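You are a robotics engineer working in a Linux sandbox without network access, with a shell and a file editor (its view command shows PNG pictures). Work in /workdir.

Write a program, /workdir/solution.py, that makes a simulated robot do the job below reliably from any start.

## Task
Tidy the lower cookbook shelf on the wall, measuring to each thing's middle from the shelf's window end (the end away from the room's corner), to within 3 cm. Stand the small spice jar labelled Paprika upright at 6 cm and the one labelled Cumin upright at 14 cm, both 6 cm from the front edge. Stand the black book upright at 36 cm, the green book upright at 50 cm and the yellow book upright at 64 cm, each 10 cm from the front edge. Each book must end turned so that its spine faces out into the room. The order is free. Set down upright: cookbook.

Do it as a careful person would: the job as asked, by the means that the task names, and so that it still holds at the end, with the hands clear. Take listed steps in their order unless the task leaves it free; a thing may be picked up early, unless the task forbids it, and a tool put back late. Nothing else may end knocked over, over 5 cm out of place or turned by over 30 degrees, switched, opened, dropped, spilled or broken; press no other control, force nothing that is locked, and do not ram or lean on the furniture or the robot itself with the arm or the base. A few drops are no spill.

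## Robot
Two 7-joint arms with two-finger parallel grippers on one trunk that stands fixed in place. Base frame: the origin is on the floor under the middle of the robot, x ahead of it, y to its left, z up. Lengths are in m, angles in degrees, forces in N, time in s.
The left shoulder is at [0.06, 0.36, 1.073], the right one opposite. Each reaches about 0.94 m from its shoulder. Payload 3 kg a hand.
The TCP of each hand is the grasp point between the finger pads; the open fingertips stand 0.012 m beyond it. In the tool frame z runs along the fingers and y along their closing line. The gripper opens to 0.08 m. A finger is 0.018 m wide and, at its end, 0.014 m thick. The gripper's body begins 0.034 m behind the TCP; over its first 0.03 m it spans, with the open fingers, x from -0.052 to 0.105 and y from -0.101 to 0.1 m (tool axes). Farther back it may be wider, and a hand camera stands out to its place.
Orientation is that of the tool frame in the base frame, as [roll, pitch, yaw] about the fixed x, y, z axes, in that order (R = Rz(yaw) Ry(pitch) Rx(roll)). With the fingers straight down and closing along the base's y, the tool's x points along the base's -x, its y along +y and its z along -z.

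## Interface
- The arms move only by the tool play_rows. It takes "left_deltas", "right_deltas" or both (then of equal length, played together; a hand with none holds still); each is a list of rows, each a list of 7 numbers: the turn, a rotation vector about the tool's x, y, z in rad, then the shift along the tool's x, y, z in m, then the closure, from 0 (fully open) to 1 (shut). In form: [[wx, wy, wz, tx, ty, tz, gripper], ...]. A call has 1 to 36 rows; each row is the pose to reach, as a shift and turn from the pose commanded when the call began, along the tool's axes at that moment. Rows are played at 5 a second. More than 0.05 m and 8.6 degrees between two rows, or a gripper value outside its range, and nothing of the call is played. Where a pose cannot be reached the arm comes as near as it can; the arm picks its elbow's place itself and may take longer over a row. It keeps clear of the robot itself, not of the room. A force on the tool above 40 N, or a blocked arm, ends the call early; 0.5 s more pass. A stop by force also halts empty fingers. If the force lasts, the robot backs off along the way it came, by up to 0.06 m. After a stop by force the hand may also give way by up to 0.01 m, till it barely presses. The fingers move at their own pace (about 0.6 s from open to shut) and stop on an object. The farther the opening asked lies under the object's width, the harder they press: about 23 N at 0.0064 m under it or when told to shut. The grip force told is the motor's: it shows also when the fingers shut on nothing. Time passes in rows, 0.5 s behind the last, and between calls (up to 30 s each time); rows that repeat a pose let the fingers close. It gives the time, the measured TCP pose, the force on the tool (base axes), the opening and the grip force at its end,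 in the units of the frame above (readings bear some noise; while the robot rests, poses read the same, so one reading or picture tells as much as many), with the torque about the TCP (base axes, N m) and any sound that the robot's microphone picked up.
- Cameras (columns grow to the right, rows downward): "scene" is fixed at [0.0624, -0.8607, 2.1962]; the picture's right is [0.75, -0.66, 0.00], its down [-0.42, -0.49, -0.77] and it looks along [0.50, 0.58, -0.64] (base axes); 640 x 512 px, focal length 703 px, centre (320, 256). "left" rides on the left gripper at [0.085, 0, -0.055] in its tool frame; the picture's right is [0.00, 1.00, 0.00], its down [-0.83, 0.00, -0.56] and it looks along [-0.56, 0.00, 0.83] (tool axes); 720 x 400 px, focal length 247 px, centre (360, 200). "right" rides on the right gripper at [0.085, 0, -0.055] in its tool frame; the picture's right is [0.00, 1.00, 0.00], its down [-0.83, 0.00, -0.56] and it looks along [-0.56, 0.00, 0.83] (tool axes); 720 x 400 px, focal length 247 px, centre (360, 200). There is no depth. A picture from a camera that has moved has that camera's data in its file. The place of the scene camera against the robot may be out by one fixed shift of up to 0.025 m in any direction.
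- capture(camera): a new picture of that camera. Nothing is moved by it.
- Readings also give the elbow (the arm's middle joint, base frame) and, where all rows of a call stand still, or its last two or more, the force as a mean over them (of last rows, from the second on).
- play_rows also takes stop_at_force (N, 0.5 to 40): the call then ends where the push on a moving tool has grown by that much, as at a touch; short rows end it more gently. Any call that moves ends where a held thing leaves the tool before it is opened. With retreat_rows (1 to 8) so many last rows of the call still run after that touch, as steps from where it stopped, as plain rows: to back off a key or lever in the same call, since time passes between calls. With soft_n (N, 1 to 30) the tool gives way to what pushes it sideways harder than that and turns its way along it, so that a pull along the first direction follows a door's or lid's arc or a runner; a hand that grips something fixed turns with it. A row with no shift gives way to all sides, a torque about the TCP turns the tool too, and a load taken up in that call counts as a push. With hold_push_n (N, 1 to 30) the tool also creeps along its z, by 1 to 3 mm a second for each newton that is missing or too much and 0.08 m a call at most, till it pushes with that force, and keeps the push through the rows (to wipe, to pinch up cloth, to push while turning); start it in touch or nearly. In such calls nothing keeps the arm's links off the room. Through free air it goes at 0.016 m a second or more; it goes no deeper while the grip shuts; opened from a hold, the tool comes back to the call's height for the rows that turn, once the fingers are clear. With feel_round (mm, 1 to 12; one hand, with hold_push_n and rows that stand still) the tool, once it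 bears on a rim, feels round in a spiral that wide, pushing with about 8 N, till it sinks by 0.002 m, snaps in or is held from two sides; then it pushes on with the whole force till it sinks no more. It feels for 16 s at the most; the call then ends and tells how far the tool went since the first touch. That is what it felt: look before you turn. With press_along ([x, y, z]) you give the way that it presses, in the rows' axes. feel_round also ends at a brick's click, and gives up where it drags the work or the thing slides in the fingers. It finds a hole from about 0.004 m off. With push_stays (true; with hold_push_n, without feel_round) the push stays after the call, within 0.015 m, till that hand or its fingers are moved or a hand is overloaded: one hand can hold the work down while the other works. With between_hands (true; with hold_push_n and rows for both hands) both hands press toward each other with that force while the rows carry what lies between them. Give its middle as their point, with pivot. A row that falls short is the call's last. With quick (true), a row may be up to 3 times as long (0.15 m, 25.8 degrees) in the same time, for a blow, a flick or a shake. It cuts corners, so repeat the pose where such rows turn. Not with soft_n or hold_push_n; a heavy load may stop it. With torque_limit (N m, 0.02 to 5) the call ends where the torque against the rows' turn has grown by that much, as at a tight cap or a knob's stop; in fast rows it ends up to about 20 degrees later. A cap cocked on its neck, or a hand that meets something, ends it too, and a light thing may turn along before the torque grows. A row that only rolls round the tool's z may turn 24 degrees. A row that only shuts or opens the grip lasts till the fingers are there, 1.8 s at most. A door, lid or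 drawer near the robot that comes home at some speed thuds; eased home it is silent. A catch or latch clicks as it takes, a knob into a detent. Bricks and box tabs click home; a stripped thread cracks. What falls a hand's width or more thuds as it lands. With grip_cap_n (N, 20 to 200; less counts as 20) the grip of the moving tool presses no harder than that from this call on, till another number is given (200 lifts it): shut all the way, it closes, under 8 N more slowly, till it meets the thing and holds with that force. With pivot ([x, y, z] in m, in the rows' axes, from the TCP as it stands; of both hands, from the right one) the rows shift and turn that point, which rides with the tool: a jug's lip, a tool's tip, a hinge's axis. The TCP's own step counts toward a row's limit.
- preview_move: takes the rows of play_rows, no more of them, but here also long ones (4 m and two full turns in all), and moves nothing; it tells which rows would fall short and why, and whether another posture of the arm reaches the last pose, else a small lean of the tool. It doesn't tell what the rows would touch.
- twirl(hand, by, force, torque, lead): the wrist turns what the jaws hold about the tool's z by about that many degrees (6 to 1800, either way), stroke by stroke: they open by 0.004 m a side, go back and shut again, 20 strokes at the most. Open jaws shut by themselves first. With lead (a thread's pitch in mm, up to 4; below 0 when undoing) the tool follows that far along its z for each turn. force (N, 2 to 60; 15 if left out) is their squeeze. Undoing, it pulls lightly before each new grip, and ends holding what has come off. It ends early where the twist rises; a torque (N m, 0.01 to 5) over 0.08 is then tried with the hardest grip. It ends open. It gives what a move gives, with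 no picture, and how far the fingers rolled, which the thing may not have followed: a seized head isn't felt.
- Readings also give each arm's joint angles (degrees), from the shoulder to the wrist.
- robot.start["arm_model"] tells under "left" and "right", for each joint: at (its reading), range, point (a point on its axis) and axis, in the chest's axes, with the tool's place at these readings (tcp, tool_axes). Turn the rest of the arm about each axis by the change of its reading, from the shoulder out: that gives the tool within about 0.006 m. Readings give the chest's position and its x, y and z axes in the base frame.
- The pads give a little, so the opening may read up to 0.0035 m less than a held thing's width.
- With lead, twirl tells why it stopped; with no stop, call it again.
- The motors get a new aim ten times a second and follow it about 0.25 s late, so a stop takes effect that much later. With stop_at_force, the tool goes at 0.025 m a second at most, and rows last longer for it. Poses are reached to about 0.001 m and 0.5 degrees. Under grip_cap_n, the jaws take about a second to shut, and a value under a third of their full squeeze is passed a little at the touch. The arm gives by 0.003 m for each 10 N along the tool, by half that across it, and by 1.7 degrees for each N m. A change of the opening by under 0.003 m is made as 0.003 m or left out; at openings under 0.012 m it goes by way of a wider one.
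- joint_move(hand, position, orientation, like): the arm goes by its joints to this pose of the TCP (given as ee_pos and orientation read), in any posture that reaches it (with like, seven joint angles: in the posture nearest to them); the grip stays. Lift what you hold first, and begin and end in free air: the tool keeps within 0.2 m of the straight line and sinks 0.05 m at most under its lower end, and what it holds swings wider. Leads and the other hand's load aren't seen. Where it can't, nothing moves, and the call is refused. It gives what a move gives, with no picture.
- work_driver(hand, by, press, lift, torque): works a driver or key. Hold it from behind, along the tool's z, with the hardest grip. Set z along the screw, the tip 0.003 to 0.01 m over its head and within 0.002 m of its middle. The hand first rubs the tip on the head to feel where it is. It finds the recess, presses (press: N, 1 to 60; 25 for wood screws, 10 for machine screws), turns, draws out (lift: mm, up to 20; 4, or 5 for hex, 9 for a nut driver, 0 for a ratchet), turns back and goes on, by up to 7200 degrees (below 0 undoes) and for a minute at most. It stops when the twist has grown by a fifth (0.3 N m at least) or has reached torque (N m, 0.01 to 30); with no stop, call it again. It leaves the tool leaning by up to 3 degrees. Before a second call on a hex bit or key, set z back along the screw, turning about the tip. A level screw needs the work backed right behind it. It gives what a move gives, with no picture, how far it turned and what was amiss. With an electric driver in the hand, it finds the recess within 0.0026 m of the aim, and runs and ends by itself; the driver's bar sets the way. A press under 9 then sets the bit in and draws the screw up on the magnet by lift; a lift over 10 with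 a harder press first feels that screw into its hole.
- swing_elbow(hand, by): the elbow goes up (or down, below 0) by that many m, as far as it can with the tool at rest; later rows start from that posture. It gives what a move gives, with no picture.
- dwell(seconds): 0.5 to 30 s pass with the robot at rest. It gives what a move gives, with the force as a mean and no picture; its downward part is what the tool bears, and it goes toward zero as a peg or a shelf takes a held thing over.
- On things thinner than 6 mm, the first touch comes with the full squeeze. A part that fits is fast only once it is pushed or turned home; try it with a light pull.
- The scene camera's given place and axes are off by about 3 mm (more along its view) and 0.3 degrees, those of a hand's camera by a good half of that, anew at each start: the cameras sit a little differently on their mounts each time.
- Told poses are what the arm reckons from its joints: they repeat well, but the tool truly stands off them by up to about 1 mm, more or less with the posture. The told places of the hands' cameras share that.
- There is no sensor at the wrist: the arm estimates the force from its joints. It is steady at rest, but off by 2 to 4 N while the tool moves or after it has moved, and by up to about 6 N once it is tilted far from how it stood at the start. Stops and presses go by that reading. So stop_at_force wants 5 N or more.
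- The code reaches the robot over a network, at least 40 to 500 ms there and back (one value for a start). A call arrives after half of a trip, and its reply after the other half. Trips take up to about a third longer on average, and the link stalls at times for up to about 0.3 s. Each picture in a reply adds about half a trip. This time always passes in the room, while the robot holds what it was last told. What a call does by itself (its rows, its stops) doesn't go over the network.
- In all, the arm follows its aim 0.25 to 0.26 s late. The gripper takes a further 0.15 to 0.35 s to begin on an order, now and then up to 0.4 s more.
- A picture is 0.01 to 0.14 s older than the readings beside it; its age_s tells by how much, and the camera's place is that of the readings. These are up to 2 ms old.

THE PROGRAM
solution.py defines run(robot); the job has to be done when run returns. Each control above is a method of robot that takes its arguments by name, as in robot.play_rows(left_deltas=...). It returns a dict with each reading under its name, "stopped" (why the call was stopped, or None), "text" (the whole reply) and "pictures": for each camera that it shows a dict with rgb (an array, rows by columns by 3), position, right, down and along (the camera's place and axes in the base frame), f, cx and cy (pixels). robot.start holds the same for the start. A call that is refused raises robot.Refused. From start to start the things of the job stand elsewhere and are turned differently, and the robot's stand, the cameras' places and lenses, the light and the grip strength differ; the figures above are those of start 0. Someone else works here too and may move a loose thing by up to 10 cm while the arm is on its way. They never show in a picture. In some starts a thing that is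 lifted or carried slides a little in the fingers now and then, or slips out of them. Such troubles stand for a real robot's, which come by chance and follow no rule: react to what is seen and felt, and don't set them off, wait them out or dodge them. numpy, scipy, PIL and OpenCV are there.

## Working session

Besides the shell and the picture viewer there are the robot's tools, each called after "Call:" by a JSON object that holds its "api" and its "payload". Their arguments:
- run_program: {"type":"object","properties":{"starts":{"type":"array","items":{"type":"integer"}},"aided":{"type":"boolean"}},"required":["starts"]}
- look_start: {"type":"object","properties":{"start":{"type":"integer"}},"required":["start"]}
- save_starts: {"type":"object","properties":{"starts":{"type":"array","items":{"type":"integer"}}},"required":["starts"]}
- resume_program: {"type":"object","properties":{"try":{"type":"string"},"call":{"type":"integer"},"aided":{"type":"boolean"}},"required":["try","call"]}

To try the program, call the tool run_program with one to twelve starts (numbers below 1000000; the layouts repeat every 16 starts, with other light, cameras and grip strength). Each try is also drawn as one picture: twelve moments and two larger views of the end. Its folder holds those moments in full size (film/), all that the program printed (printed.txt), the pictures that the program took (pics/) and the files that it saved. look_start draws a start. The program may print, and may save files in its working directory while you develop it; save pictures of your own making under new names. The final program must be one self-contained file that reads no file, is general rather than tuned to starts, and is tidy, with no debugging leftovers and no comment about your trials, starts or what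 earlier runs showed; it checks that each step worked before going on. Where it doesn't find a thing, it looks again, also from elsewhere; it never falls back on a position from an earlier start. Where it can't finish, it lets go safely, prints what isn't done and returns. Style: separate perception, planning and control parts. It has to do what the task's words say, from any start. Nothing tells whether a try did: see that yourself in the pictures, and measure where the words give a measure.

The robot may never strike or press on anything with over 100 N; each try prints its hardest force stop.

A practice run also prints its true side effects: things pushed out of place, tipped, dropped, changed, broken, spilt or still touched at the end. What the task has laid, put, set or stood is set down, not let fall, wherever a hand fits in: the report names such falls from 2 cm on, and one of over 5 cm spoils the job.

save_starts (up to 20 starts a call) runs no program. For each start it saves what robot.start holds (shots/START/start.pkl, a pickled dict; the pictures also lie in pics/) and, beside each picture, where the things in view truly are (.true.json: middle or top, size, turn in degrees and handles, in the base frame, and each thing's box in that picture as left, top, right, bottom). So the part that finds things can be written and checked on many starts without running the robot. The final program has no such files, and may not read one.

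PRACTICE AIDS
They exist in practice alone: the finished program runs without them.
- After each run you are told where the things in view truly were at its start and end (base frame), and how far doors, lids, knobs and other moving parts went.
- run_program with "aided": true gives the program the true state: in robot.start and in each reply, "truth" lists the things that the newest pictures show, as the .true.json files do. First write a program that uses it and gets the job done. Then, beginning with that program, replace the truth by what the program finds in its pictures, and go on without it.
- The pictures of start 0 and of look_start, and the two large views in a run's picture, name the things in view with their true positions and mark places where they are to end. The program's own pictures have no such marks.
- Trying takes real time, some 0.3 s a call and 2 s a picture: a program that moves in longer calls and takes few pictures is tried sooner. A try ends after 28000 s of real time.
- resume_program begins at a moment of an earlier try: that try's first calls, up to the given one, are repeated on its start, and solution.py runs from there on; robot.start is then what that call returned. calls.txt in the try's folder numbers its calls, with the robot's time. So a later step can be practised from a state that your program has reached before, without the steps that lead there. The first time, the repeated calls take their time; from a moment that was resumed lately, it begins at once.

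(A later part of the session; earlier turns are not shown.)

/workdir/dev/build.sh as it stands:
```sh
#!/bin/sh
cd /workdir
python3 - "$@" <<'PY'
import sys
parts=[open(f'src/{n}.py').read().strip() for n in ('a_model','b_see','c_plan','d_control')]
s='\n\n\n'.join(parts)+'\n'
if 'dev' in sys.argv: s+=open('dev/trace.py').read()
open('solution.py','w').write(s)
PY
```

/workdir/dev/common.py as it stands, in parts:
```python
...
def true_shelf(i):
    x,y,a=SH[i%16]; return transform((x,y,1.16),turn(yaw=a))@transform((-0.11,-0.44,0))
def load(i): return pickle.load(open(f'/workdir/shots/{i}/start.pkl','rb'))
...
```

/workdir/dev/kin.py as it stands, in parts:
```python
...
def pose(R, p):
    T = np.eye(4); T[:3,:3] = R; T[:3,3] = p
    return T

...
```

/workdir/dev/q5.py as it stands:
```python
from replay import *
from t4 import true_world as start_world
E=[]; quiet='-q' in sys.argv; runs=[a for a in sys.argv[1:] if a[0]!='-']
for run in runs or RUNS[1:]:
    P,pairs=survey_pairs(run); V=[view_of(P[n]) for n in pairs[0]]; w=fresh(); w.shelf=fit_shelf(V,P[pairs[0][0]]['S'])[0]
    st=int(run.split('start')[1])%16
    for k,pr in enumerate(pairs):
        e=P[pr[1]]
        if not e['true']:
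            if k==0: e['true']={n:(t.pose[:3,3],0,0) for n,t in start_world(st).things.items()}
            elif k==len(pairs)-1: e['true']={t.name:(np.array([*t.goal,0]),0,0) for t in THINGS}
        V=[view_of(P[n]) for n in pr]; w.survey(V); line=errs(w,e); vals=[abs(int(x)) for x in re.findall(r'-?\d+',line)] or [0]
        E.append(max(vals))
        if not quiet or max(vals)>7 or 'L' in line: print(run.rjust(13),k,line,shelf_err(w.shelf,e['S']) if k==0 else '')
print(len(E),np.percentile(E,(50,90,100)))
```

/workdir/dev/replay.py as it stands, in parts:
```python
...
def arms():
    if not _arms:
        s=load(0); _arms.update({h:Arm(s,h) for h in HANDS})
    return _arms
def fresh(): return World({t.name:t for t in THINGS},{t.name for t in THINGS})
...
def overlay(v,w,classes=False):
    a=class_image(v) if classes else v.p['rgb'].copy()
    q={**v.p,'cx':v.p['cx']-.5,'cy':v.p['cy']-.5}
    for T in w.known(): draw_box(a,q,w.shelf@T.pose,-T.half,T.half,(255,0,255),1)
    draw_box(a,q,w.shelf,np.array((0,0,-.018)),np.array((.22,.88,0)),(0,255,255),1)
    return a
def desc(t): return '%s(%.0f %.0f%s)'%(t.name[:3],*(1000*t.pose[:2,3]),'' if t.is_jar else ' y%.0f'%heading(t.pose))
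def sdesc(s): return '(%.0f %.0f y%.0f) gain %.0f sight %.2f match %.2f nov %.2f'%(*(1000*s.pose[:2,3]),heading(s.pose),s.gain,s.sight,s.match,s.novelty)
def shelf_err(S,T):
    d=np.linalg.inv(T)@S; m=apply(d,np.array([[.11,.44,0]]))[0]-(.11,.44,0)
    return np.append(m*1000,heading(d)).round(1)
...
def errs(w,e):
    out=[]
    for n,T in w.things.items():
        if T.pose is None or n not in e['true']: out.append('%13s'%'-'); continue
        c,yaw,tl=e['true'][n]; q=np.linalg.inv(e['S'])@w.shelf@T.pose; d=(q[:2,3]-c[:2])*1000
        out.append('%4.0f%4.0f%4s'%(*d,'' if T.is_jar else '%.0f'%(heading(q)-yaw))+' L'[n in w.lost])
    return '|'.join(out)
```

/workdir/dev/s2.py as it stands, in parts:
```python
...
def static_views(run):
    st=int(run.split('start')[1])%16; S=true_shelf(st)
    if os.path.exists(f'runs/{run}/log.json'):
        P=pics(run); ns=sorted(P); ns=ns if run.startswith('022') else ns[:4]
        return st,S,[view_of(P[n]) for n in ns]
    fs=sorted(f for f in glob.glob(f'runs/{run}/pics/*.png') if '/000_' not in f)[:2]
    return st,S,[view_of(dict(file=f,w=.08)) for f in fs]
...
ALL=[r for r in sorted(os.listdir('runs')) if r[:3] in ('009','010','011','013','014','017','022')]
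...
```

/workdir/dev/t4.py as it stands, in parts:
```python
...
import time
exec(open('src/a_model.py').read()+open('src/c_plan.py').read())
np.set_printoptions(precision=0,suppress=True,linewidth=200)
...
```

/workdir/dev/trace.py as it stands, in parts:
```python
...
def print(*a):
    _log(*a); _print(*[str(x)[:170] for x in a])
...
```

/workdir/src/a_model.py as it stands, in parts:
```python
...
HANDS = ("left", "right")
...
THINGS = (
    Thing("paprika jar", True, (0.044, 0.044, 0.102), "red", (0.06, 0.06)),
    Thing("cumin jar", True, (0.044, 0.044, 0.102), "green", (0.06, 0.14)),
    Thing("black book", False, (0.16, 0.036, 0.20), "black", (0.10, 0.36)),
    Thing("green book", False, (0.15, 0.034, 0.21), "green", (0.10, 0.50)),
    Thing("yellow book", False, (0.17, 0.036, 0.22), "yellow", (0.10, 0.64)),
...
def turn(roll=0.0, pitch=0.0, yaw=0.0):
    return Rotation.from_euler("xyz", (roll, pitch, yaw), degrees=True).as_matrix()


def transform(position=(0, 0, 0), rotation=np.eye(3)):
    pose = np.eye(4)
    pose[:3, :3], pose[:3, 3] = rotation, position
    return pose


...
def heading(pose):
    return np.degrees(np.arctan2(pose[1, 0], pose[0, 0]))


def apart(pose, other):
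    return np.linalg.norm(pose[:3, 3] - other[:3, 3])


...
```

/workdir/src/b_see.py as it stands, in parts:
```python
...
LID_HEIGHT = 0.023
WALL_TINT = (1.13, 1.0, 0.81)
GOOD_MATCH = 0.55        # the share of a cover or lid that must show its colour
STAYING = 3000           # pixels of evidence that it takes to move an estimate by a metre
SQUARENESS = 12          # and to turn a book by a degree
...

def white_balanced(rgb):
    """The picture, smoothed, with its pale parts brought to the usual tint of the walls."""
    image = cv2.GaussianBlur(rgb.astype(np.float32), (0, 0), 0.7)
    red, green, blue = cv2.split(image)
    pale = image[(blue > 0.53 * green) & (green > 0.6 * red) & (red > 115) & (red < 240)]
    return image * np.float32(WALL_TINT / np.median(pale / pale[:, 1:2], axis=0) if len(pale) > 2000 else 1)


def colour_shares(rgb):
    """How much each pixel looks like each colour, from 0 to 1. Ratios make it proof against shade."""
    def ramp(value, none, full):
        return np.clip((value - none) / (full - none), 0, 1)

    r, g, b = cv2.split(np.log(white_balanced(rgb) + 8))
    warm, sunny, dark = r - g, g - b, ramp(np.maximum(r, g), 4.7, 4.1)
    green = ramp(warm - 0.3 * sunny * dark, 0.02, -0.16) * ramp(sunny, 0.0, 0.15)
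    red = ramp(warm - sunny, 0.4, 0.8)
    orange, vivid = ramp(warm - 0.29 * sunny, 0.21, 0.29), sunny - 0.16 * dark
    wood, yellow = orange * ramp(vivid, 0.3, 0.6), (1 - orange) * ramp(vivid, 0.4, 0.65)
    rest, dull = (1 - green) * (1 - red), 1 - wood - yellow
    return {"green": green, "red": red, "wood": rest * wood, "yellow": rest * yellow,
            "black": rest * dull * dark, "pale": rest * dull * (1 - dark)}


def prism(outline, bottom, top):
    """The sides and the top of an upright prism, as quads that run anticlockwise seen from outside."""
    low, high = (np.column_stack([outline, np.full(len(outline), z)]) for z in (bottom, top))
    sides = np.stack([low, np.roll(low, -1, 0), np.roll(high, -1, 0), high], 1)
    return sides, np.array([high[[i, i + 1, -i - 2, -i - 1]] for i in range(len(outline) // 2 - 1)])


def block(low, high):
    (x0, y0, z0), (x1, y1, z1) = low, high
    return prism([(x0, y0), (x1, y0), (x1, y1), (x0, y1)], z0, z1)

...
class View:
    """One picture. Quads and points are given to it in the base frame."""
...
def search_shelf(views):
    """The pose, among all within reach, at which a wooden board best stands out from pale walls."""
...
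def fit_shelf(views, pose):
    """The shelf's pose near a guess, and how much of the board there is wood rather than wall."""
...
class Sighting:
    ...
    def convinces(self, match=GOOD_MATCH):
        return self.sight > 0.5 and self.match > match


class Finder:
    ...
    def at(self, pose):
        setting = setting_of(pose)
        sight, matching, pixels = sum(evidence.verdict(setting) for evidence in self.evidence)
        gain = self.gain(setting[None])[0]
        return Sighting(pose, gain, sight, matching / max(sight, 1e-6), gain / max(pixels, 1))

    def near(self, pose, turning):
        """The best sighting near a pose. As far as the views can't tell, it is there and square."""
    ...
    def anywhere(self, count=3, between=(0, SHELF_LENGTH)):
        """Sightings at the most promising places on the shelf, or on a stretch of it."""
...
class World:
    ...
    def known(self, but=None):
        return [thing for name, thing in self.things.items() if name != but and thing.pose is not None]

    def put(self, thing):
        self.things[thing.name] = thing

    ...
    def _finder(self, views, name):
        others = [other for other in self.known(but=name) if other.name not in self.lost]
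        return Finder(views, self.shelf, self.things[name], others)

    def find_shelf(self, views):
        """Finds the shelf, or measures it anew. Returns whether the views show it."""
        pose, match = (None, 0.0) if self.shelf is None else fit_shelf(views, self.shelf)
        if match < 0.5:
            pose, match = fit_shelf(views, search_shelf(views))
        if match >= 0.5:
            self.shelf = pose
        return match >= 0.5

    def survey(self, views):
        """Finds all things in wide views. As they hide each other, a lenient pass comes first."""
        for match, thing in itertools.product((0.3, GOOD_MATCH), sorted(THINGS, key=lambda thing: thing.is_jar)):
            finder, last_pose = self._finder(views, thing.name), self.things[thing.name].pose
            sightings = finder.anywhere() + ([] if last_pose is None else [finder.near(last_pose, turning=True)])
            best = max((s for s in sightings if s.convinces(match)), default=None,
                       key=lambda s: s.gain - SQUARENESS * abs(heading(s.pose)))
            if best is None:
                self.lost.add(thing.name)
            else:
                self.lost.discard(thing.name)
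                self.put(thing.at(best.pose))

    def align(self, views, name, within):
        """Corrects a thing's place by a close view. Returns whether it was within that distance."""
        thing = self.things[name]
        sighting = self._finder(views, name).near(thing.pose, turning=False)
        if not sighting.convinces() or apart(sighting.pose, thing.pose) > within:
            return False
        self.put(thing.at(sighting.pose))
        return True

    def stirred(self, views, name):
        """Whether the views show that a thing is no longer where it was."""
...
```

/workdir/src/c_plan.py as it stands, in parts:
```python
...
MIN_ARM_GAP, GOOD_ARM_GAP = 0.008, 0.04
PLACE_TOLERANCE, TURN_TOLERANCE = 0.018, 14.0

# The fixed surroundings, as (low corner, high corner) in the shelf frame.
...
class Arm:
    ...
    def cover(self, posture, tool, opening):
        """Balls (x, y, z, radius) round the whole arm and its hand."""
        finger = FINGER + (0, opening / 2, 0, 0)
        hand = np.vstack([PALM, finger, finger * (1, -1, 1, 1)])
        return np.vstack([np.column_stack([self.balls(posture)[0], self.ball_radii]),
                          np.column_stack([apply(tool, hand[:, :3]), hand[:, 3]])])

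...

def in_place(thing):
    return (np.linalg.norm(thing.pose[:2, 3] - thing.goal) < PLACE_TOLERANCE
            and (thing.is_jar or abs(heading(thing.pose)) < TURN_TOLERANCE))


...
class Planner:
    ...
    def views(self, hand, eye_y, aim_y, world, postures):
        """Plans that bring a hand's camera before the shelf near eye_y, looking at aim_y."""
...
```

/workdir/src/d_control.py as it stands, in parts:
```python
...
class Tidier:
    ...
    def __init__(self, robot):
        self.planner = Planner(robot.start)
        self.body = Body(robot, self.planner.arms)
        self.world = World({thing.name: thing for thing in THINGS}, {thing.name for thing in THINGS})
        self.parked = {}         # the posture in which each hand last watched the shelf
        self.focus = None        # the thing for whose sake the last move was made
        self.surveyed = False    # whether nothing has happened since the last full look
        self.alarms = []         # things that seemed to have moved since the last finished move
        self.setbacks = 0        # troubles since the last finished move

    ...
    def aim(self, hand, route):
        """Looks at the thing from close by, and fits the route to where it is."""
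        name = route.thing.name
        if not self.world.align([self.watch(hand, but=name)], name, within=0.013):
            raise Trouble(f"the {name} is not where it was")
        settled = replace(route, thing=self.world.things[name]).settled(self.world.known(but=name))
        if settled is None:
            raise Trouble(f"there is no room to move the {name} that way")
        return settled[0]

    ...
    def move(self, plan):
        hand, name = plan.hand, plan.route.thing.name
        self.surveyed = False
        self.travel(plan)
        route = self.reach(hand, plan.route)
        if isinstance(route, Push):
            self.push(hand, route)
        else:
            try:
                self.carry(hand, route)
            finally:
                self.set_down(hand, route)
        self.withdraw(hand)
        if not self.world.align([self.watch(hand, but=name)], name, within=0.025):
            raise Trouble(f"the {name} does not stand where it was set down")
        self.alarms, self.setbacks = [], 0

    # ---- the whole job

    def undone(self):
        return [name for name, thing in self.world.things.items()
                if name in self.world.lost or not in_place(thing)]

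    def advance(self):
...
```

View /workdir/view/a.png

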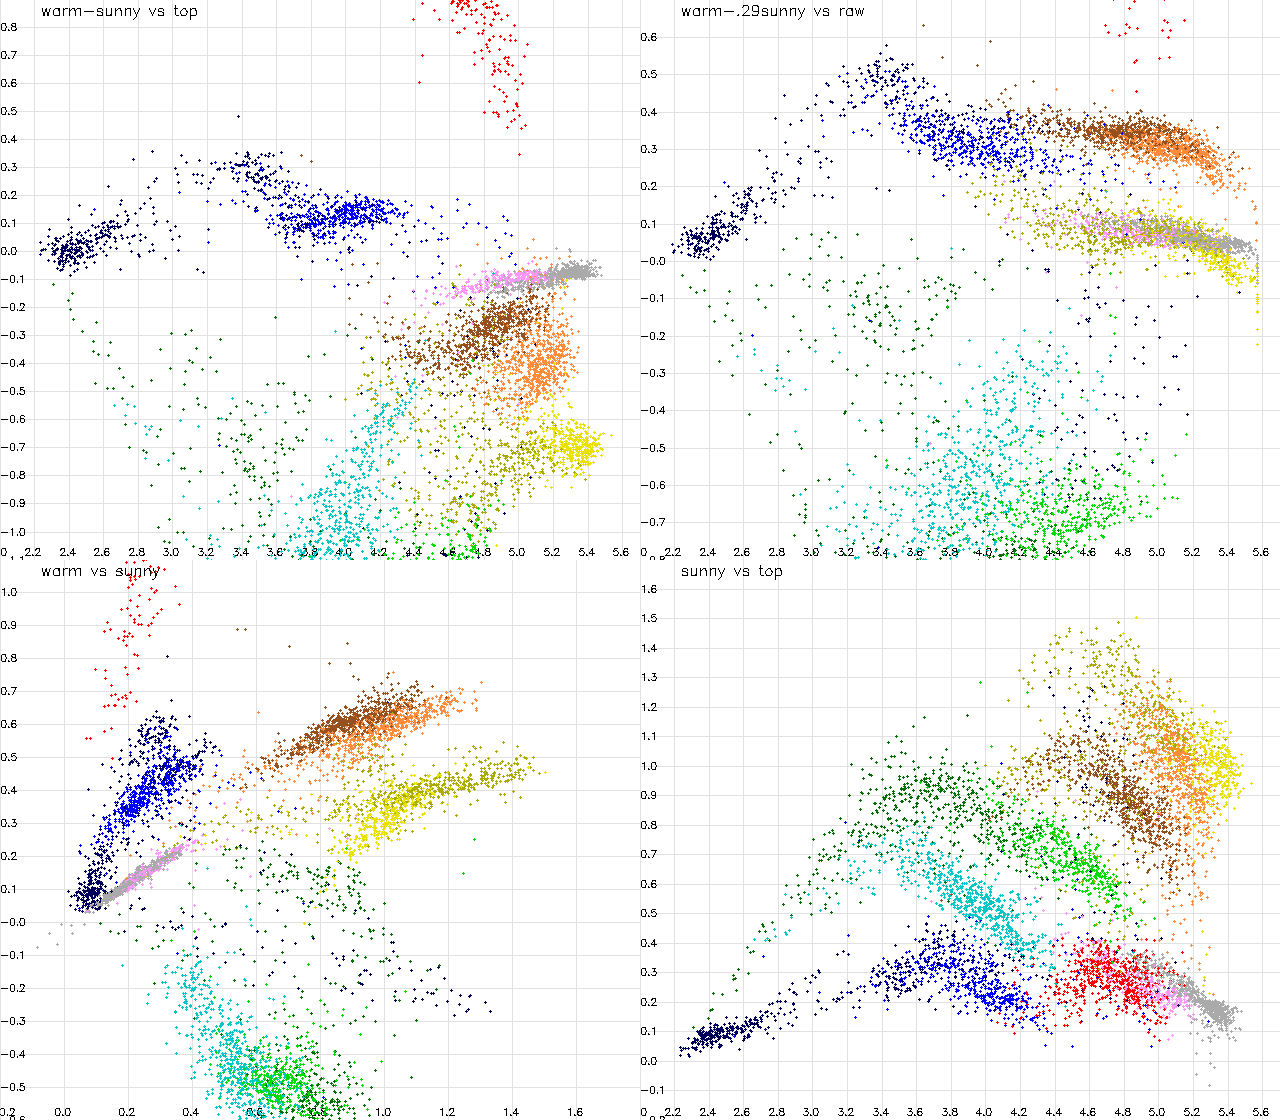

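```bash
cd /workdir; cp src/b_see.py dev/b_see_v1.py; python3 - <<'E'
p='src/b_see.py'; s=open(p).read()
old=s[s.index('def white_balanced'):s.index('def prism(')]
new='''def white_balanced(rgb):
    """The picture, smoothed and brought to the usual tint of the walls, and how bright it is for them."""
    image = cv2.GaussianBlur(rgb.astype(np.float32), (0, 0), 0.7)
    red, green, blue = cv2.split(image)
    pale = image[(blue > 0.53 * green) & (green > 0.6 * red) & (red > 0.45 * np.percentile(red, 95))]
    unclipped = pale[pale[:, 0] < 240]
    if len(unclipped) < 2000:
        return image, 1.0
    tint = np.median(unclipped / unclipped[:, 1:2], axis=0)
    return image * np.float32(WALL_TINT / tint), float(np.median(pale[:, 1])) / WALL_LEVEL


def colour_shares(rgb):
    """How much each pixel looks like each colour, from 0 to 1. Ratios make it proof against shade."""
    def ramp(value, none, full):
        return np.clip((value - none) / (full - none), 0, 1)

    image, exposure = white_balanced(rgb)
    r, g, b = cv2.split(np.log(image + 8))
    warm, sunny, level = r - g, g - b, np.maximum(r, g)
    light = level - np.float32(np.log(exposure))
    dark = ramp(light, 4.7, 4.1)
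    inky = np.maximum(dark, ramp(light - 2.5 * (warm - sunny), 4.9, 4.45))     # black covers are reddish
    green = ramp(warm - 0.3 * sunny * dark, 0.02, -0.16) * ramp(sunny, 0.0, 0.15)
    red = ramp(warm - sunny, 0.4, 0.8)
    orange = ramp(warm - 0.29 * sunny + 0.12 * np.maximum(level - 4.5, 0), 0.21, 0.29)   # bright wood yellows
    vivid = sunny - 0.16 * dark
    wood, yellow = orange * ramp(vivid, 0.3, 0.6), (1 - orange) * ramp(vivid, 0.4, 0.65)
    rest, dull = (1 - green) * (1 - red), 1 - wood - yellow
    return {"green": green, "red": red, "wood": rest * wood, "yellow": rest * yellow,
            "black": rest * dull * inky, "pale": rest * dull * (1 - inky)}


'''
s=s.replace(old,new)
s=s.replace('''WALL_TINT = (1.13, 1.0, 0.81)
GOOD_MATCH = 0.55        # the share of a cover or lid that must show its colour
''','''WALL_TINT, WALL_LEVEL = (1.13, 1.0, 0.81), 160
FAIR_MATCH, GOOD_MATCH = 0.3, 0.55       # the share of a cover or lid that shows its colour
''')
old=s[s.index('    def survey(self, views):'):s.index('    def align(')]
new='''    def survey(self, views):
        """Finds all things in wide views. As they hide each other, it takes two passes."""
        best = {}
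        for name in 2 * [thing.name for thing in sorted(THINGS, key=lambda thing: thing.is_jar)]:
            finder, last_pose = self._finder(views, name), self.things[name].pose
            sightings = finder.anywhere() + ([] if last_pose is None else [finder.near(last_pose, turning=True)])
            best[name] = max((s for s in sightings if s.convinces(FAIR_MATCH)), default=None,
                             key=lambda s: s.gain - SQUARENESS * abs(heading(s.pose)))
            if best[name] is None:
                self.lost.add(name)
            else:
                self.lost.discard(name)
                self.put(self.things[name].at(best[name].pose))
        self.lost |= {name for name, sighting in best.items() if sighting and not sighting.convinces()}

'''
s=s.replace(old,new); open(p,'w').write(s)
E
cat > dev/s5.py <<'E'
"""first surveys (and last ones) of all runs, optionally with altered cameras: s5.py seed|0 part"""
from s2 import *
if os.environ.get('OLD'): 
    import replay; exec(compile(open('dev/b_see_v1.py').read(),'old','exec'),replay.__dict__); from replay import *
seed=int(sys.argv[1]); rng=np.random.default_rng(seed); amp=float(os.environ.get('AMP',1))
def alter(v):
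    if not seed: return v
    x=v.p['rgb']/255.; x=x**np.exp(amp*rng.uniform(-.12,.12))*np.exp(amp*rng.uniform(-.22,.18))*np.exp(amp*rng.uniform(-.05,.05,3))
    x=cv2.GaussianBlur(x,(0,0),rng.uniform(.2,.9))*255+rng.normal(0,rng.uniform(0,3),x.shape)
    p={**v.p,'rgb':x.clip(0,255).astype(np.uint8)}; n=View(p,np.array([[9,9,9,.01]])); n.clear=v.clear; n.p=p; return n
M=[];E=[]
if __name__=='__main__':
  for run in ALL[int(sys.argv[2])::2]:
    st,S,V=static_views(run); V=[alter(v) for v in V[:2]]; w=fresh(); w.shelf=S@transform((.01,-.01,0),turn(yaw=1)); ok=w.find_shelf(V)
    e=dict(S=S,true={n:(t.pose[:3,3],0,0) for n,t in start_world(st).things.items()})
    w.survey(V); line=errs(w,e); vals=[abs(int(x)) for x in re.findall(r'-?\d+',line)] or [0]; E.append(max(vals))
    m=[w._finder(V,t.name).at(t.pose).match for t in w.known()]
    if len(m)==5: M.append(m)
    if max(vals)>9 or w.lost or not ok: print(run.rjust(13),line,shelf_err(w.shelf,S),np.round(m,2))
  print(len(E),'err',np.percentile(E,(50,90,100)),'min match',np.min(M,0).round(2),'median',np.median(M,0).round(2))
E
export OMP_NUM_THREADS=1; for s in 0 1; do echo "== seed $s"; (python3 dev/s5.py $s 0 > /tmp/a.txt 2>&1 & python3 dev/s5.py $s 1 > /tmp/b.txt 2>&1; wait); cat /tmp/a.txt /tmp/b.txt; done
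```

```text
== seed 0
26 err [4. 5. 6.] min match [1. 1. 1. 1. 1.] median [1. 1. 1. 1. 1.]
26 err [4. 7. 8.] min match [1. 1. 1. 1. 1.] median [1. 1. 1. 1. 1.]
== seed 1
26 err [3. 5. 6.] min match [1. 1. 1. 1. 1.] median [1. 1. 1. 1. 1.]
26 err [4. 7. 8.] min match [1. 1. 1. 1. 1.] median [1. 1. 1. 1. 1.]
```

```bash
cd /workdir; sed -i 's/^M=\[\];E=\[\]/M=[];E=[]; np.set_printoptions(precision=2)/' dev/s5.py; export OMP_NUM_THREADS=1; for cfg in "0 1" "2 1" "3 1.6" "4 1.6"; do set -- $cfg; echo "== seed $1 amp $2"; (AMP=$2 python3 dev/s5.py $1 0 > /tmp/a.txt 2>&1 & AMP=$2 python3 dev/s5.py $1 1 > /tmp/b.txt 2>&1; wait); cat /tmp/a.txt /tmp/b.txt; done
```

```text
== seed 0 amp 1
26 err [4. 5. 6.] min match [0.68 0.79 0.76 0.85 0.86] median [0.78 0.87 0.8  0.89 0.91]
26 err [4. 7. 8.] min match [0.71 0.82 0.76 0.8  0.87] median [0.78 0.86 0.79 0.89 0.92]
== seed 2 amp 1
26 err [4. 5. 5.] min match [0.66 0.77 0.74 0.84 0.86] median [0.77 0.85 0.79 0.9  0.91]
26 err [4. 7. 8.] min match [0.7  0.79 0.74 0.81 0.83] median [0.77 0.85 0.79 0.88 0.91]
== seed 3 amp 1.6
26 err [3.  4.5 5. ] min match [0.65 0.78 0.74 0.84 0.83] median [0.77 0.86 0.78 0.89 0.91]
 022_start211   -2  -3     |  -4  -0     |   0  -1  -0 |  -4  51 -60 |  -1  -0  -0  [ 0.8  2.1  0.  -0.4] [0.72 0.82 0.77 0.45 0.71]
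26 err [ 4.  7. 60.] min match [0.66 0.77 0.73 0.45 0.71] median [0.76 0.85 0.77 0.89 0.91]
== seed 4 amp 1.6
26 err [4. 5. 6.] min match [0.68 0.78 0.75 0.84 0.85] median [0.77 0.86 0.79 0.89 0.91]
26 err [4. 7. 8.] min match [0.67 0.78 0.73 0.84 0.87] median [0.76 0.84 0.79 0.88 0.9 ]
```

```bash
cd /workdir; export OMP_NUM_THREADS=1; cat dev/q12.py; cat > dev/p9.py <<'E'
from replay import *
np.set_printoptions(precision=2,suppress=True); E=[];Q=[]
for s in sorted(int(d) for d in os.listdir('shots')):
    st=load(s); B=np.vstack([arms()[h].cover(np.radians(st[h+'_joint angles']),transform(st[h+'_ee_pos'],turn(*st[h+'_orientation'])),.08) for h in HANDS])
    V=[View(p,B) for p in st['pictures'].values()]; S,q=fit_shelf(V,search_shelf(V)); e=shelf_err(S,true_shelf(s)); E.append(np.abs(e)); Q.append(q)
    if q<.6 or np.abs(e).max()>25 or abs(e[3])>2.5: print(s,e,'%.2f'%q,flush=True)
print(len(E),np.percentile(E,(50,95,100),axis=0),np.percentile(Q,(0,5,50)))
E
(timeout 570 python3 dev/p9.py > /tmp/a.txt 2>&1 & timeout 570 python3 dev/q5.py -q $(ls runs | grep -E '^(009|010|011|013|014)') > /tmp/b.txt 2>&1; wait); cat /tmp/a.txt /tmp/b.txt
```

```text
from replay import *
n_all=0
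for run in sys.argv[1:] or [r for r in RUNS if r>='010']:
    P=pics(run); sv={tuple(p) for p in survey_pairs(run)[1]}
    for n,e in P.items():
        if e['cam']=='left' and n+1 in P and P[n+1]['cam']=='right' and (n,n+1) not in sv and len(e['things'])==5:
            V=[view_of(e),view_of(P[n+1])]; w=world_of(e); r=e['reading']; I=np.linalg.inv(w.shelf)
            tools={h:apply(I,np.array([r[h+'_ee_pos']]))[0] for h in HANDS}; h=max(HANDS,key=lambda h:tools[h][0])
            target=min(w.things,key=lambda k:abs(w.things[k].pose[1,3]-tools[h][1]))
            for k,T in w.things.items():
                if k==target or abs(heading(T.pose))>8 and not T.is_jar: continue
                n_all+=1
                if w.stirred(V,k):
                    f=w._finder(V,k); print(run,n,desc(T),'true',P[n+1]['true'].get(k,[np.zeros(2)])[0][:2].round(3),'here',sdesc(f.at(T.pose)),'\n     there',[sdesc(s) for s in f.anywhere(1,between=T.pose[1,3]+np.array([-.11,.11]))+[f.near(T.pose,False)]])
print(n_all)
301 [-0.7 -4.6  0.   0. ] 0.58
304 [ 1.2  2.9  0.  -0.1] 0.52
331 [ 0.3 26.6  0.   1. ] 0.73
116 [[ 2.5   4.55  0.    0.3 ]
 [ 9.05 13.1   0.    1.  ]
 [12.9  26.6   0.    1.4 ]] [0.52 0.69 0.8 ]
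 013_start101 1    0  -2     |  -1  -3     |   8   1  -1 |  -4   1  -0 |   2  -2   0  
 013_start102 1  -10   4     | -10   1     |  -4   3  -0 |  -7   2   0 |  -4   1   1  
 013_start103 2    2   4     |  -5   4     | -14  -1   0 |  -3   1   2 |  -1   1   1  
 013_start113 1    9  -3     |   6  -4     |   4  -1   1 |  -2  -2   2 |  -5  -4   1  
 013_start114 1    6 -10     |   8  -5     |   4  -5   0 |   1  -6   2 |  -0  -5   2  
72 [ 4.  7. 14.]
```

```bash
cd /workdir; export OMP_NUM_THREADS=1; python3 - <<'E'
p='src/b_see.py'; s=open(p).read()
s=s.replace('''        if match < 0.5:
            pose, match = fit_shelf(views, search_shelf(views))
        if match >= 0.5:
            self.shelf = pose
        return match >= 0.5
''','''        if match < BOARD_MATCH:
            pose, match = fit_shelf(views, search_shelf(views))
        if match >= BOARD_MATCH:
            self.shelf = pose
        return match >= BOARD_MATCH
''')
s=s.replace('''STAYING = 3000 ''','''BOARD_MATCH = 0.4        # by how much wood must outweigh wall where the shelf is taken to be
STAYING = 3000 ''')
open(p,'w').write(s)
E
cat > dev/s6.py <<'E'
"""close views of the extreme cameras: align and false alarms"""
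from s2 import *
np.set_printoptions(precision=2,suppress=True); Q=[];A=[]
for run in [r for r in ALL if r[:3]=='022']:
    st,S,V=static_views(run); w=fresh(); w.shelf,q=fit_shelf(V[:2],S); Q.append(q); w.survey(V[:2]); base=dict(w.things)
    for k,name in ((3,'cumin jar'),(4,'black book'),(6,'black book'),(7,'yellow book')):
        w.things=dict(base); s=w._finder([V[k]],name).near(base[name].pose,False); ok=w.align([V[k]],name,.013); A.append((s.match,s.sight,1000*apart(s.pose,base[name].pose)))
        al=[n for n in w.things if w.stirred([V[k],V[0 if k<5 else 1]],n)]
        if not ok or al: print(run,k,name,ok,sdesc(s),al)
print(np.array(Q),np.percentile(A,(0,10,50,100),axis=0))
E
(timeout 570 python3 dev/s6.py > /tmp/a.txt 2>&1; timeout 300 python3 dev/q12.py $(ls runs | grep -E '^(010|014|015)') >> /tmp/a.txt 2>&1) & timeout 570 python3 dev/q12.py $(ls runs | grep -E '^(011|013)') > /tmp/b.txt 2>&1; wait; cat /tmp/a.txt /tmp/b.txt | cut -c1-220
```

```text
022_start365 7 yellow book False (85 775 y-1) gain 15787 sight 1.57 match 0.95 nov 0.82 []
[0.76 0.68 0.72 0.84 0.83 0.79 0.82 0.82 0.79 0.77 0.8  0.8 ] [[ 0.76  1.53  0.  ]
 [ 0.79  1.55  1.13]
 [ 0.86  1.76  3.62]
 [ 0.98  2.21 14.58]]
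820
1930
```

```bash
cd /workdir; export OMP_NUM_THREADS=1; cat > dev/s7.py <<'E'
from s2 import *
np.set_printoptions(precision=2,suppress=True)
st,S,V=static_views('022_start365'); w=fresh(); w.shelf,q=fit_shelf(V[:2],S); w.survey(V[:2]); print(shelf_err(w.shelf,S),[desc(t) for t in w.known()])
s=w._finder([V[7]],'yellow book').near(w.things['yellow book'].pose,False); print(sdesc(s))
cv2.imwrite('view/a.png',np.vstack([np.hstack([overlay(v,w),overlay(v,w,True)]) for v in (V[0],V[7])])[...,::-1])
E
python3 dev/s7.py
```

```text
[0.3 3.2 0.  0.4] ['pap(78 260)', 'cum(79 419)', 'bla(91 601 y0)', 'gre(87 689 y0)', 'yel(97 784 y-1)']
(85 775 y-1) gain 15787 sight 1.57 match 0.95 nov 0.82
```

View /workdir/view/a.png

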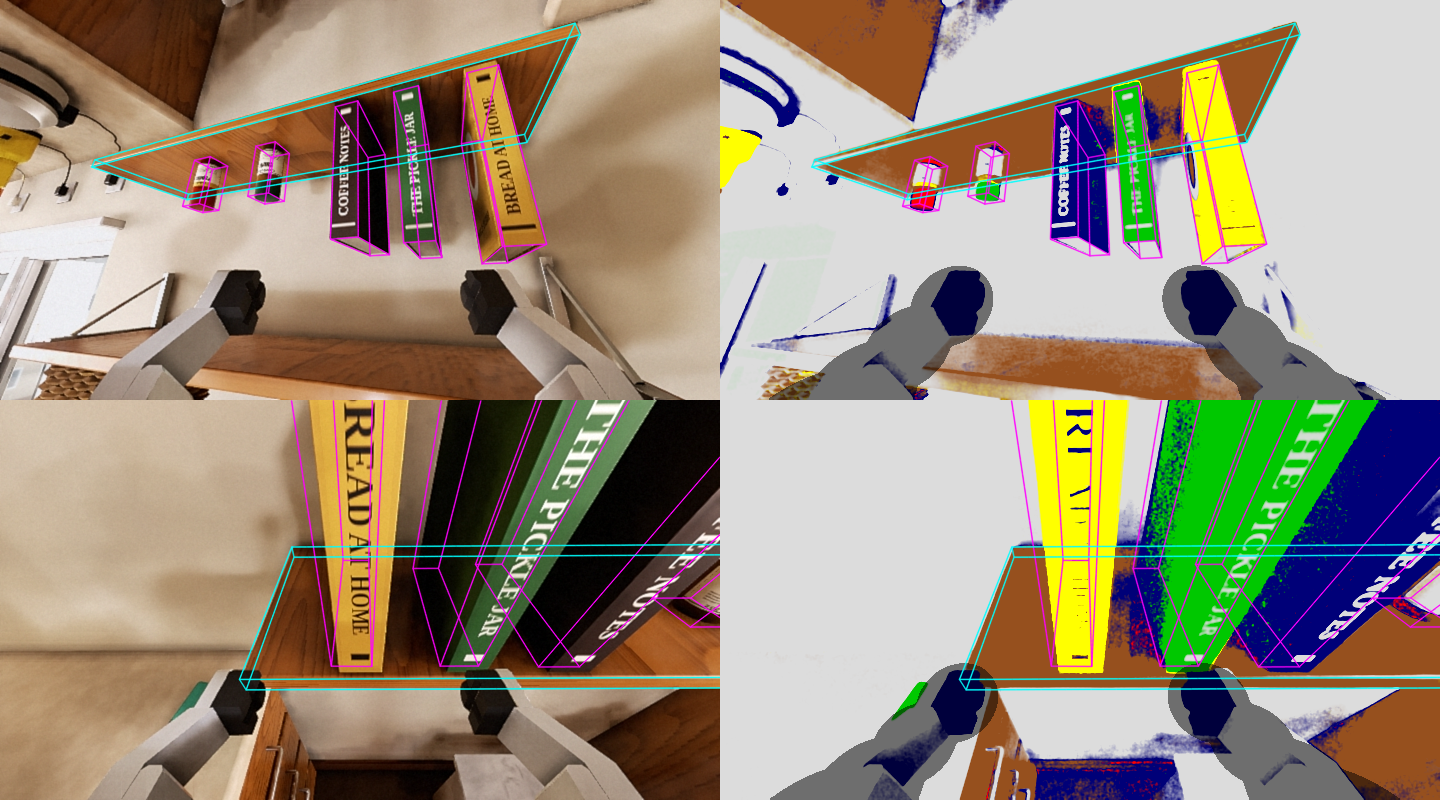

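```bash
cd /workdir; python3 - <<'E'
p='src/c_plan.py'; s=open(p).read()
s=s.replace('''PLACE_TOLERANCE, TURN_TOLERANCE = 0.018, 14.0
''','''WELL_PLACED, FAIRLY_PLACED = 0.018, 0.026
TURN_TOLERANCE = 14.0
''')
s=s.replace('''def in_place(thing):
    return (np.linalg.norm(thing.pose[:2, 3] - thing.goal) < PLACE_TOLERANCE
''','''def in_place(thing, within=WELL_PLACED):
    return (np.linalg.norm(thing.pose[:2, 3] - thing.goal) < within
''')
open(p,'w').write(s)
p='src/d_control.py'; s=open(p).read()
s=s.replace('''        self.surveyed = False    # whether''','''        self.placings = []       # a thing's name for each time that it was taken to its place
        self.surveyed = False    # whether''')
s=s.replace("name, within=0.013):","name, within=0.018 + 0.004 * self.setbacks):")
s=s.replace('''        self.alarms, self.setbacks = [], 0

''','''        if in_place(route.thing.at(route.target)):
            self.placings.append(name)
        self.alarms, self.setbacks = [], 0

''')
s=s.replace('''        return [name for name, thing in self.world.things.items()
                if name in self.world.lost or not in_place(thing)]
''','''        """What is not in its place. A thing that was placed twice is left there if it is good enough."""
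        return [name for name, thing in self.world.things.items() if name in self.world.lost
                or not in_place(thing, FAIRLY_PLACED if self.placings.count(name) > 1 else WELL_PLACED)]
''')
open(p,'w').write(s)
E
dev/build.sh dev; python3 -c "import solution"; awk 'length>120{print FILENAME": "FNR": "length}' src/*.py
```

```text
(no output)
```

Call:
{"api": "run_program", "payload": {"starts": [211,205,200,204,365,337], "aided": true}}

```text
start 211: the program ran to its end; ended at 244 s after 143 calls; force stops 0; side effects: none; picture: runs/023_start211/film.png
truly, at the start (base frame, m): paprika jar middle [0.653, -0.198, 1.209], turned 15.0 degrees; lower cookbook shelf top [0.69, -0.01, 1.16], turned 90.0 degrees; cumin jar middle [0.638, -0.043, 1.209], turned -180.0 degrees; cookbook middle [0.665, 0.153, 1.26], turned -90.0 degrees; cookbook middle [0.66, 0.239, 1.265], turned -90.0 degrees; cookbook middle [0.67, 0.329, 1.27], turned -90.0 degrees; paprika jar flip lid middle [0.653, -0.199, 1.261], turned to -0.0 degrees (shut 0.0, open 125.0); cumin jar flip lid middle [0.638, -0.042, 1.261], turned to -0.0 degrees (shut 0.0, open 125.0); cookbook middle [0.679, 0.297, 1.531], turned -88.0 degrees
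truly, at the end (base frame, m): paprika jar middle [0.633, -0.384, 1.209], turned 4.0 degrees; cumin jar middle [0.637, -0.306, 1.209], turned 155.0 degrees; cookbook middle [0.675, -0.088, 1.26], turned -90.0 degrees; cookbook middle [0.676, 0.052, 1.265], turned -91.0 degrees; cookbook middle [0.682, 0.191, 1.27], turned -91.0 degrees; cumin jar flip lid middle [0.638, -0.305, 1.261], turned to -0.0 degrees (shut 0.0, open 125.0); woven basket middle [0.664, -0.26, 1.57], turned -90.0 degrees; cookbook middle [0.679, 0.297, 1.531], turned -88.0 degrees; paprika jar flip lid middle [0.633, -0.385, 1.261], turned to -0.0 degrees (shut 0.0, open 125.0)
truly, parts that move: paprika jar flip lid turns from 0 (shut) to 125 (open) degrees: -0 at the start, -0 to -0 on the way, -0 at the end; cumin jar flip lid turns from 0 (shut) to 125 (open) degrees: -0 at the start, -0 to -0 on the way, -0 at the end; waffle iron lid turns from 0 (shut) to 100 (open) degrees: -0 at the start, -0 to -0 on the way, -0 at the end
SURVEY pap(73 247) cum(54 403) bla(84 599 y0) gre(79 685 y1) yel(86 776 y1)
MOVE pap right c0.9 p12 y-15 up z0.065 d0.019 
MOVE cum right c0.5 p12 y0 up z0.065 d0.019 
MOVE bla right c0.5 p-0 y0 up z0.100 d0.023 
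MOVE gre right c0.5 p-0 y1 up z0.100 d0.023 
MOVE yel left c0.9 p8 y1 up z0.100 d0.025 
SURVEY pap(55 63) cum(52 142) bla(95 361 y2) gre(92 497 y0) yel(97 637 y1)
Done: both jars and all three books stand in their places.
END cpu 31 real 693

start 205: the program ran to its end; ended at 260 s after 143 calls; force stops 0; side effects: none; picture: runs/023_start205/film.png
truly, at the start (base frame, m): paprika jar middle [0.609, -0.186, 1.209], turned -112.0 degrees; lower cookbook shelf top [0.64, -0.01, 1.16], turned 90.0 degrees; cumin jar middle [0.609, -0.028, 1.209], turned -98.0 degrees; cookbook middle [0.615, 0.153, 1.26], turned -90.0 degrees; cookbook middle [0.61, 0.239, 1.265], turned -90.0 degrees; cookbook middle [0.62, 0.329, 1.27], turned -90.0 degrees; paprika jar flip lid middle [0.608, -0.185, 1.261], turned to -0.0 degrees (shut 0.0, open 125.0); cumin jar flip lid middle [0.608, -0.028, 1.261], turned to -0.0 degrees (shut 0.0, open 125.0); cookbook middle [0.629, 0.297, 1.531], turned -88.0 degrees
truly, at the end (base frame, m): paprika jar middle [0.595, -0.392, 1.209], turned -127.0 degrees; cumin jar middle [0.597, -0.314, 1.209], turned -123.0 degrees; cookbook middle [0.634, -0.092, 1.26], turned -90.0 degrees; cookbook middle [0.634, 0.049, 1.265], turned -90.0 degrees; cookbook middle [0.634, 0.189, 1.27], turned -91.0 degrees; woven basket middle [0.614, -0.26, 1.57], turned -90.0 degrees; cumin jar flip lid middle [0.597, -0.313, 1.261], turned to -0.0 degrees (shut 0.0, open 125.0); cookbook middle [0.629, 0.297, 1.531], turned -88.0 degrees; paprika jar flip lid middle [0.594, -0.392, 1.261], turned to -0.0 degrees (shut 0.0, open 125.0)
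truly, parts that move: paprika jar flip lid turns from 0 (shut) to 125 (open) degrees: -0 at the start, -0 to -0 on the way, -0 at the end; cumin jar flip lid turns from 0 (shut) to 125 (open) degrees: -0 at the start, -0 to -0 on the way, -0 at the end; waffle iron lid turns from 0 (shut) to 100 (open) degrees: -0 at the start, -0 to -0 on the way, -0 at the end
SURVEY pap(75 263) cum(75 421) bla(86 603 y0) gre(79 689 y0) yel(90 781 y0)
MOVE pap right c1.1 p22 y15 up z0.069 d0.019 
MOVE cum left c0.6 p12 y0 up z0.065 d0.019 
MOVE bla right c0.6 p-0 y0 up z0.100 d0.023 
MOVE gre right c0.4 p-0 y0 up z0.100 d0.023 
MOVE yel right c0.7 p-0 y0 up z0.100 d0.029 
SURVEY pap(65 58) cum(65 136) bla(104 358 y0) gre(101 497 y1) yel(102 637 y1)
Done: both jars and all three books stand in their places.
END cpu 33 real 755

start 200: the program ran to its end; ended at 240 s after 139 calls; force stops 0; side effects: none; picture: runs/023_start200/film.png
truly, at the start (base frame, m): paprika jar middle [0.755, -0.114, 1.209], turned -174.0 degrees; lower cookbook shelf top [0.79, 0.04, 1.16], turned 90.0 degrees; cumin jar middle [0.753, -0.006, 1.209], turned 107.0 degrees; cookbook middle [0.765, 0.203, 1.26], turned -90.0 degrees; cookbook middle [0.76, 0.289, 1.265], turned -90.0 degrees; cookbook middle [0.77, 0.379, 1.27], turned -90.0 degrees
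truly, at the end (base frame, m): paprika jar middle [0.743, -0.34, 1.209], turned 163.0 degrees; cumin jar middle [0.745, -0.26, 1.209], turned 82.0 degrees; cookbook middle [0.784, -0.04, 1.26], turned -90.0 degrees; cookbook middle [0.779, 0.1, 1.265], turned -90.0 degrees; cookbook middle [0.776, 0.242, 1.27], turned -90.0 degrees; cumin jar flip lid middle [0.745, -0.261, 1.261], turned to -0.0 degrees (shut 0.0, open 125.0); woven basket middle [0.764, -0.21, 1.57], turned -90.0 degrees; cookbook middle [0.779, 0.347, 1.531], turned -88.0 degrees; paprika jar flip lid middle [0.743, -0.339, 1.261], turned to -0.0 degrees (shut 0.0, open 125.0)
truly, parts that move: paprika jar flip lid turns from 0 (shut) to 125 (open) degrees: -0 at the start, -0 to -0 on the way, -0 at the end; cumin jar flip lid turns from 0 (shut) to 125 (open) degrees: -0 at the start, -0 to -0 on the way, -0 at the end; waffle iron lid turns from 0 (shut) to 100 (open) degrees: -0 at the start, -0 to -0 on the way, -0 at the end
SURVEY pap(73 286) cum(70 393) bla(85 601 y-0) gre(78 686 y0) yel(88 777 y0)
MOVE pap right c1.2 p12 y0 up z0.065 d0.019 
MOVE cum right c0.5 p12 y0 up z0.065 d0.019 
MOVE bla right c0.5 p-0 y-0 up z0.100 d0.023 
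MOVE gre left c2.0 p40 y0 down z0.192 d0.011 
MOVE yel left c1.5 p34 y0 down z0.198 d0.021 
SURVEY pap(64 60) cum(63 139) bla(103 360 y0) gre(95 497 y1) yel(92 640 y1)
Done: both jars and all three books stand in their places.
END cpu 33 real 659

start 204: the program ran to its end; ended at 278 s after 147 calls; force stops 0; side effects: none; picture: runs/023_start204/film.png
truly, at the start (base frame, m): paprika jar middle [0.783, -0.045, 1.209], turned -153.0 degrees; lower cookbook shelf top [0.84, -0.01, 1.16], turned 90.0 degrees; cumin jar middle [0.775, 0.045, 1.209], turned 43.0 degrees; cookbook middle [0.815, 0.153, 1.26], turned -90.0 degrees; cookbook middle [0.81, 0.239, 1.265], turned -90.0 degrees; cookbook middle [0.82, 0.329, 1.27], turned -90.0 degrees; paprika jar flip lid middle [0.783, -0.044, 1.261], turned to -0.0 degrees (shut 0.0, open 125.0); cumin jar flip lid middle [0.776, 0.044, 1.261], turned to -0.0 degrees (shut 0.0, open 125.0); woven basket middle [0.814, -0.26, 1.57], turned -90.0 degrees
truly, at the end (base frame, m): paprika jar middle [0.792, -0.392, 1.209], turned 172.0 degrees; cumin jar middle [0.793, -0.311, 1.209], turned 3.0 degrees; cookbook middle [0.831, -0.092, 1.26], turned -90.0 degrees; cookbook middle [0.83, 0.048, 1.265], turned -90.0 degrees; cookbook middle [0.83, 0.2, 1.27], turned -90.0 degrees; cumin jar flip lid middle [0.793, -0.312, 1.261], turned to -0.0 degrees (shut 0.0, open 125.0); paprika jar flip lid middle [0.792, -0.391, 1.261], turned to -0.0 degrees (shut 0.0, open 125.0); cookbook middle [0.829, 0.297, 1.531], turned -88.0 degrees; woven basket middle [0.814, -0.26, 1.57], turned -90.0 degrees
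truly, parts that move: paprika jar flip lid turns from 0 (shut) to 125 (open) degrees: -0 at the start, -0 to -0 on the way, -0 at the end; cumin jar flip lid turns from 0 (shut) to 125 (open) degrees: -0 at the start, -0 to -0 on the way, -0 at the end; waffle iron lid turns from 0 (shut) to 100 (open) degrees: -0 at the start, -0 to -0 on the way, -0 at the end
SURVEY pap(51 406) cum(44 495) bla(86 604 y0) gre(78 689 y0) yel(89 781 y0)
MOVE pap right c1.1 p12 y60 up z0.065 d0.021 
MOVE cum right c1.7 p22 y15 up z0.069 d0.019 
MOVE bla left c0.9 p-0 y0 up z0.100 d0.023 
MOVE gre left c2.1 p8 y0 up z0.100 d0.019 
MOVE yel left c1.7 p34 y0 down z0.198 d0.021 
SURVEY pap(58 60) cum(58 140) bla(100 360 y-0) gre(96 499 y1) yel(96 651 y0)
Done: both jars and all three books stand in their places.
END cpu 42 real 757

start 365: the program ran to its end; ended at 279 s after 144 calls; force stops 0; side effects: none; picture: runs/023_start365/film.png
truly, at the start (base frame, m): paprika jar middle [0.609, -0.186, 1.209], turned -112.0 degrees; lower cookbook shelf top [0.64, -0.01, 1.16], turned 90.0 degrees; cumin jar middle [0.609, -0.028, 1.209], turned -98.0 degrees; cookbook middle [0.615, 0.153, 1.26], turned -90.0 degrees; cookbook middle [0.61, 0.239, 1.265], turned -90.0 degrees; cookbook middle [0.62, 0.329, 1.27], turned -90.0 degrees; cumin jar flip lid middle [0.608, -0.028, 1.261], turned to -0.0 degrees (shut 0.0, open 125.0); cookbook middle [0.629, 0.297, 1.531], turned -88.0 degrees; woven basket middle [0.614, -0.26, 1.57], turned -90.0 degrees; paprika jar flip lid middle [0.608, -0.186, 1.261], turned to -0.0 degrees (shut 0.0, open 125.0)
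truly, at the end (base frame, m): paprika jar middle [0.592, -0.388, 1.209], turned -127.0 degrees; cumin jar middle [0.591, -0.308, 1.209], turned -123.0 degrees; cookbook middle [0.632, -0.088, 1.26], turned -90.0 degrees; cookbook middle [0.627, 0.053, 1.265], turned -89.0 degrees; cookbook middle [0.625, 0.194, 1.27], turned -90.0 degrees; cumin jar flip lid middle [0.591, -0.307, 1.261], turned to -0.0 degrees (shut 0.0, open 125.0); woven basket middle [0.614, -0.26, 1.57], turned -90.0 degrees; cookbook middle [0.629, 0.297, 1.531], turned -88.0 degrees; paprika jar flip lid middle [0.592, -0.387, 1.261], turned to -0.0 degrees (shut 0.0, open 125.0)
truly, parts that move: cumin jar flip lid turns from 0 (shut) to 125 (open) degrees: -0 at the start, -0 to -0 on the way, -0 at the end; paprika jar flip lid turns from 0 (shut) to 125 (open) degrees: -0 at the start, -0 to -0 on the way, -0 at the end; waffle iron lid turns from 0 (shut) to 100 (open) degrees: -0 at the start, -0 to -0 on the way, -0 at the end
SURVEY pap(77 260) cum(79 419) bla(91 601 y0) gre(87 689 y0) yel(97 784 y-0)
MOVE pap right c1.1 p22 y15 up z0.069 d0.019 
MOVE cum left c0.6 p12 y0 up z0.065 d0.019 
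MOVE bla left c0.6 p-0 y0 up z0.100 d0.023 
MOVE gre right c0.7 p-0 y0 up z0.100 d0.023 
MOVE yel right c1.2 p-0 y-0 up z0.100 d0.029 
SURVEY pap(62 60) cum(57 139) bla(104 360 y0) gre(98 500 y2) yel(100 643 y2)
Done: both jars and all three books stand in their places.
END cpu 35 real 795

start 337: the program ran to its end; ended at 262 s after 137 calls; force stops 0; side effects: none; picture: runs/023_start337/film.png
truly, at the start (base frame, m): paprika jar middle [0.756, -0.207, 1.209], turned -150.0 degrees; cumin jar middle [0.757, 0.031, 1.209], turned -146.0 degrees; cookbook middle [0.765, 0.203, 1.26], turned -90.0 degrees; cookbook middle [0.76, 0.289, 1.265], turned -90.0 degrees; cookbook middle [0.77, 0.379, 1.27], turned -90.0 degrees; cookbook middle [0.779, 0.347, 1.531], turned -88.0 degrees; cumin jar flip lid middle [0.757, 0.032, 1.261], turned to -0.0 degrees (shut 0.0, open 125.0)
truly, at the end (base frame, m): paprika jar middle [0.745, -0.339, 1.209], turned -160.0 degrees; cumin jar middle [0.745, -0.258, 1.209], turned -171.0 degrees; cookbook middle [0.782, -0.039, 1.26], turned -91.0 degrees; cookbook middle [0.78, 0.101, 1.265], turned -91.0 degrees; cookbook middle [0.781, 0.241, 1.27], turned -90.0 degrees; cumin jar flip lid middle [0.745, -0.258, 1.261], turned to -0.0 degrees (shut 0.0, open 125.0); woven basket middle [0.764, -0.21, 1.57], turned -90.0 degrees; cookbook middle [0.779, 0.347, 1.531], turned -88.0 degrees; paprika jar flip lid middle [0.745, -0.338, 1.261], turned to -0.0 degrees (shut 0.0, open 125.0)
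truly, parts that move: cumin jar flip lid turns from 0 (shut) to 125 (open) degrees: -0 at the start, -0 to -0 on the way, -0 at the end; paprika jar flip lid turns from 0 (shut) to 125 (open) degrees: -0 at the start, -0 to -0 on the way, -0 at the end; waffle iron lid turns from 0 (shut) to 100 (open) degrees: -0 at the start, -0 to -0 on the way, -0 at the end
SURVEY pap(76 194) cum(74 432) bla(85 603 y0) gre(78 688 y0) yel(88 779 y0)
MOVE pap right c0.8 p12 y-15 up z0.065 d0.019 
MOVE cum right c0.5 p12 y0 up z0.065 d0.019 
MOVE bla right c0.5 p-0 y0 up z0.100 d0.023 
MOVE gre left c1.8 p40 y0 down z0.192 d0.011 
MOVE yel left c1.5 p34 y0 down z0.198 d0.021 
SURVEY pap(64 62) cum(63 142) bla(103 362 y-0) gre(97 500 y0) yel(97 641 y1)
Done: both jars and all three books stand in their places.
END cpu 32 real 697
```

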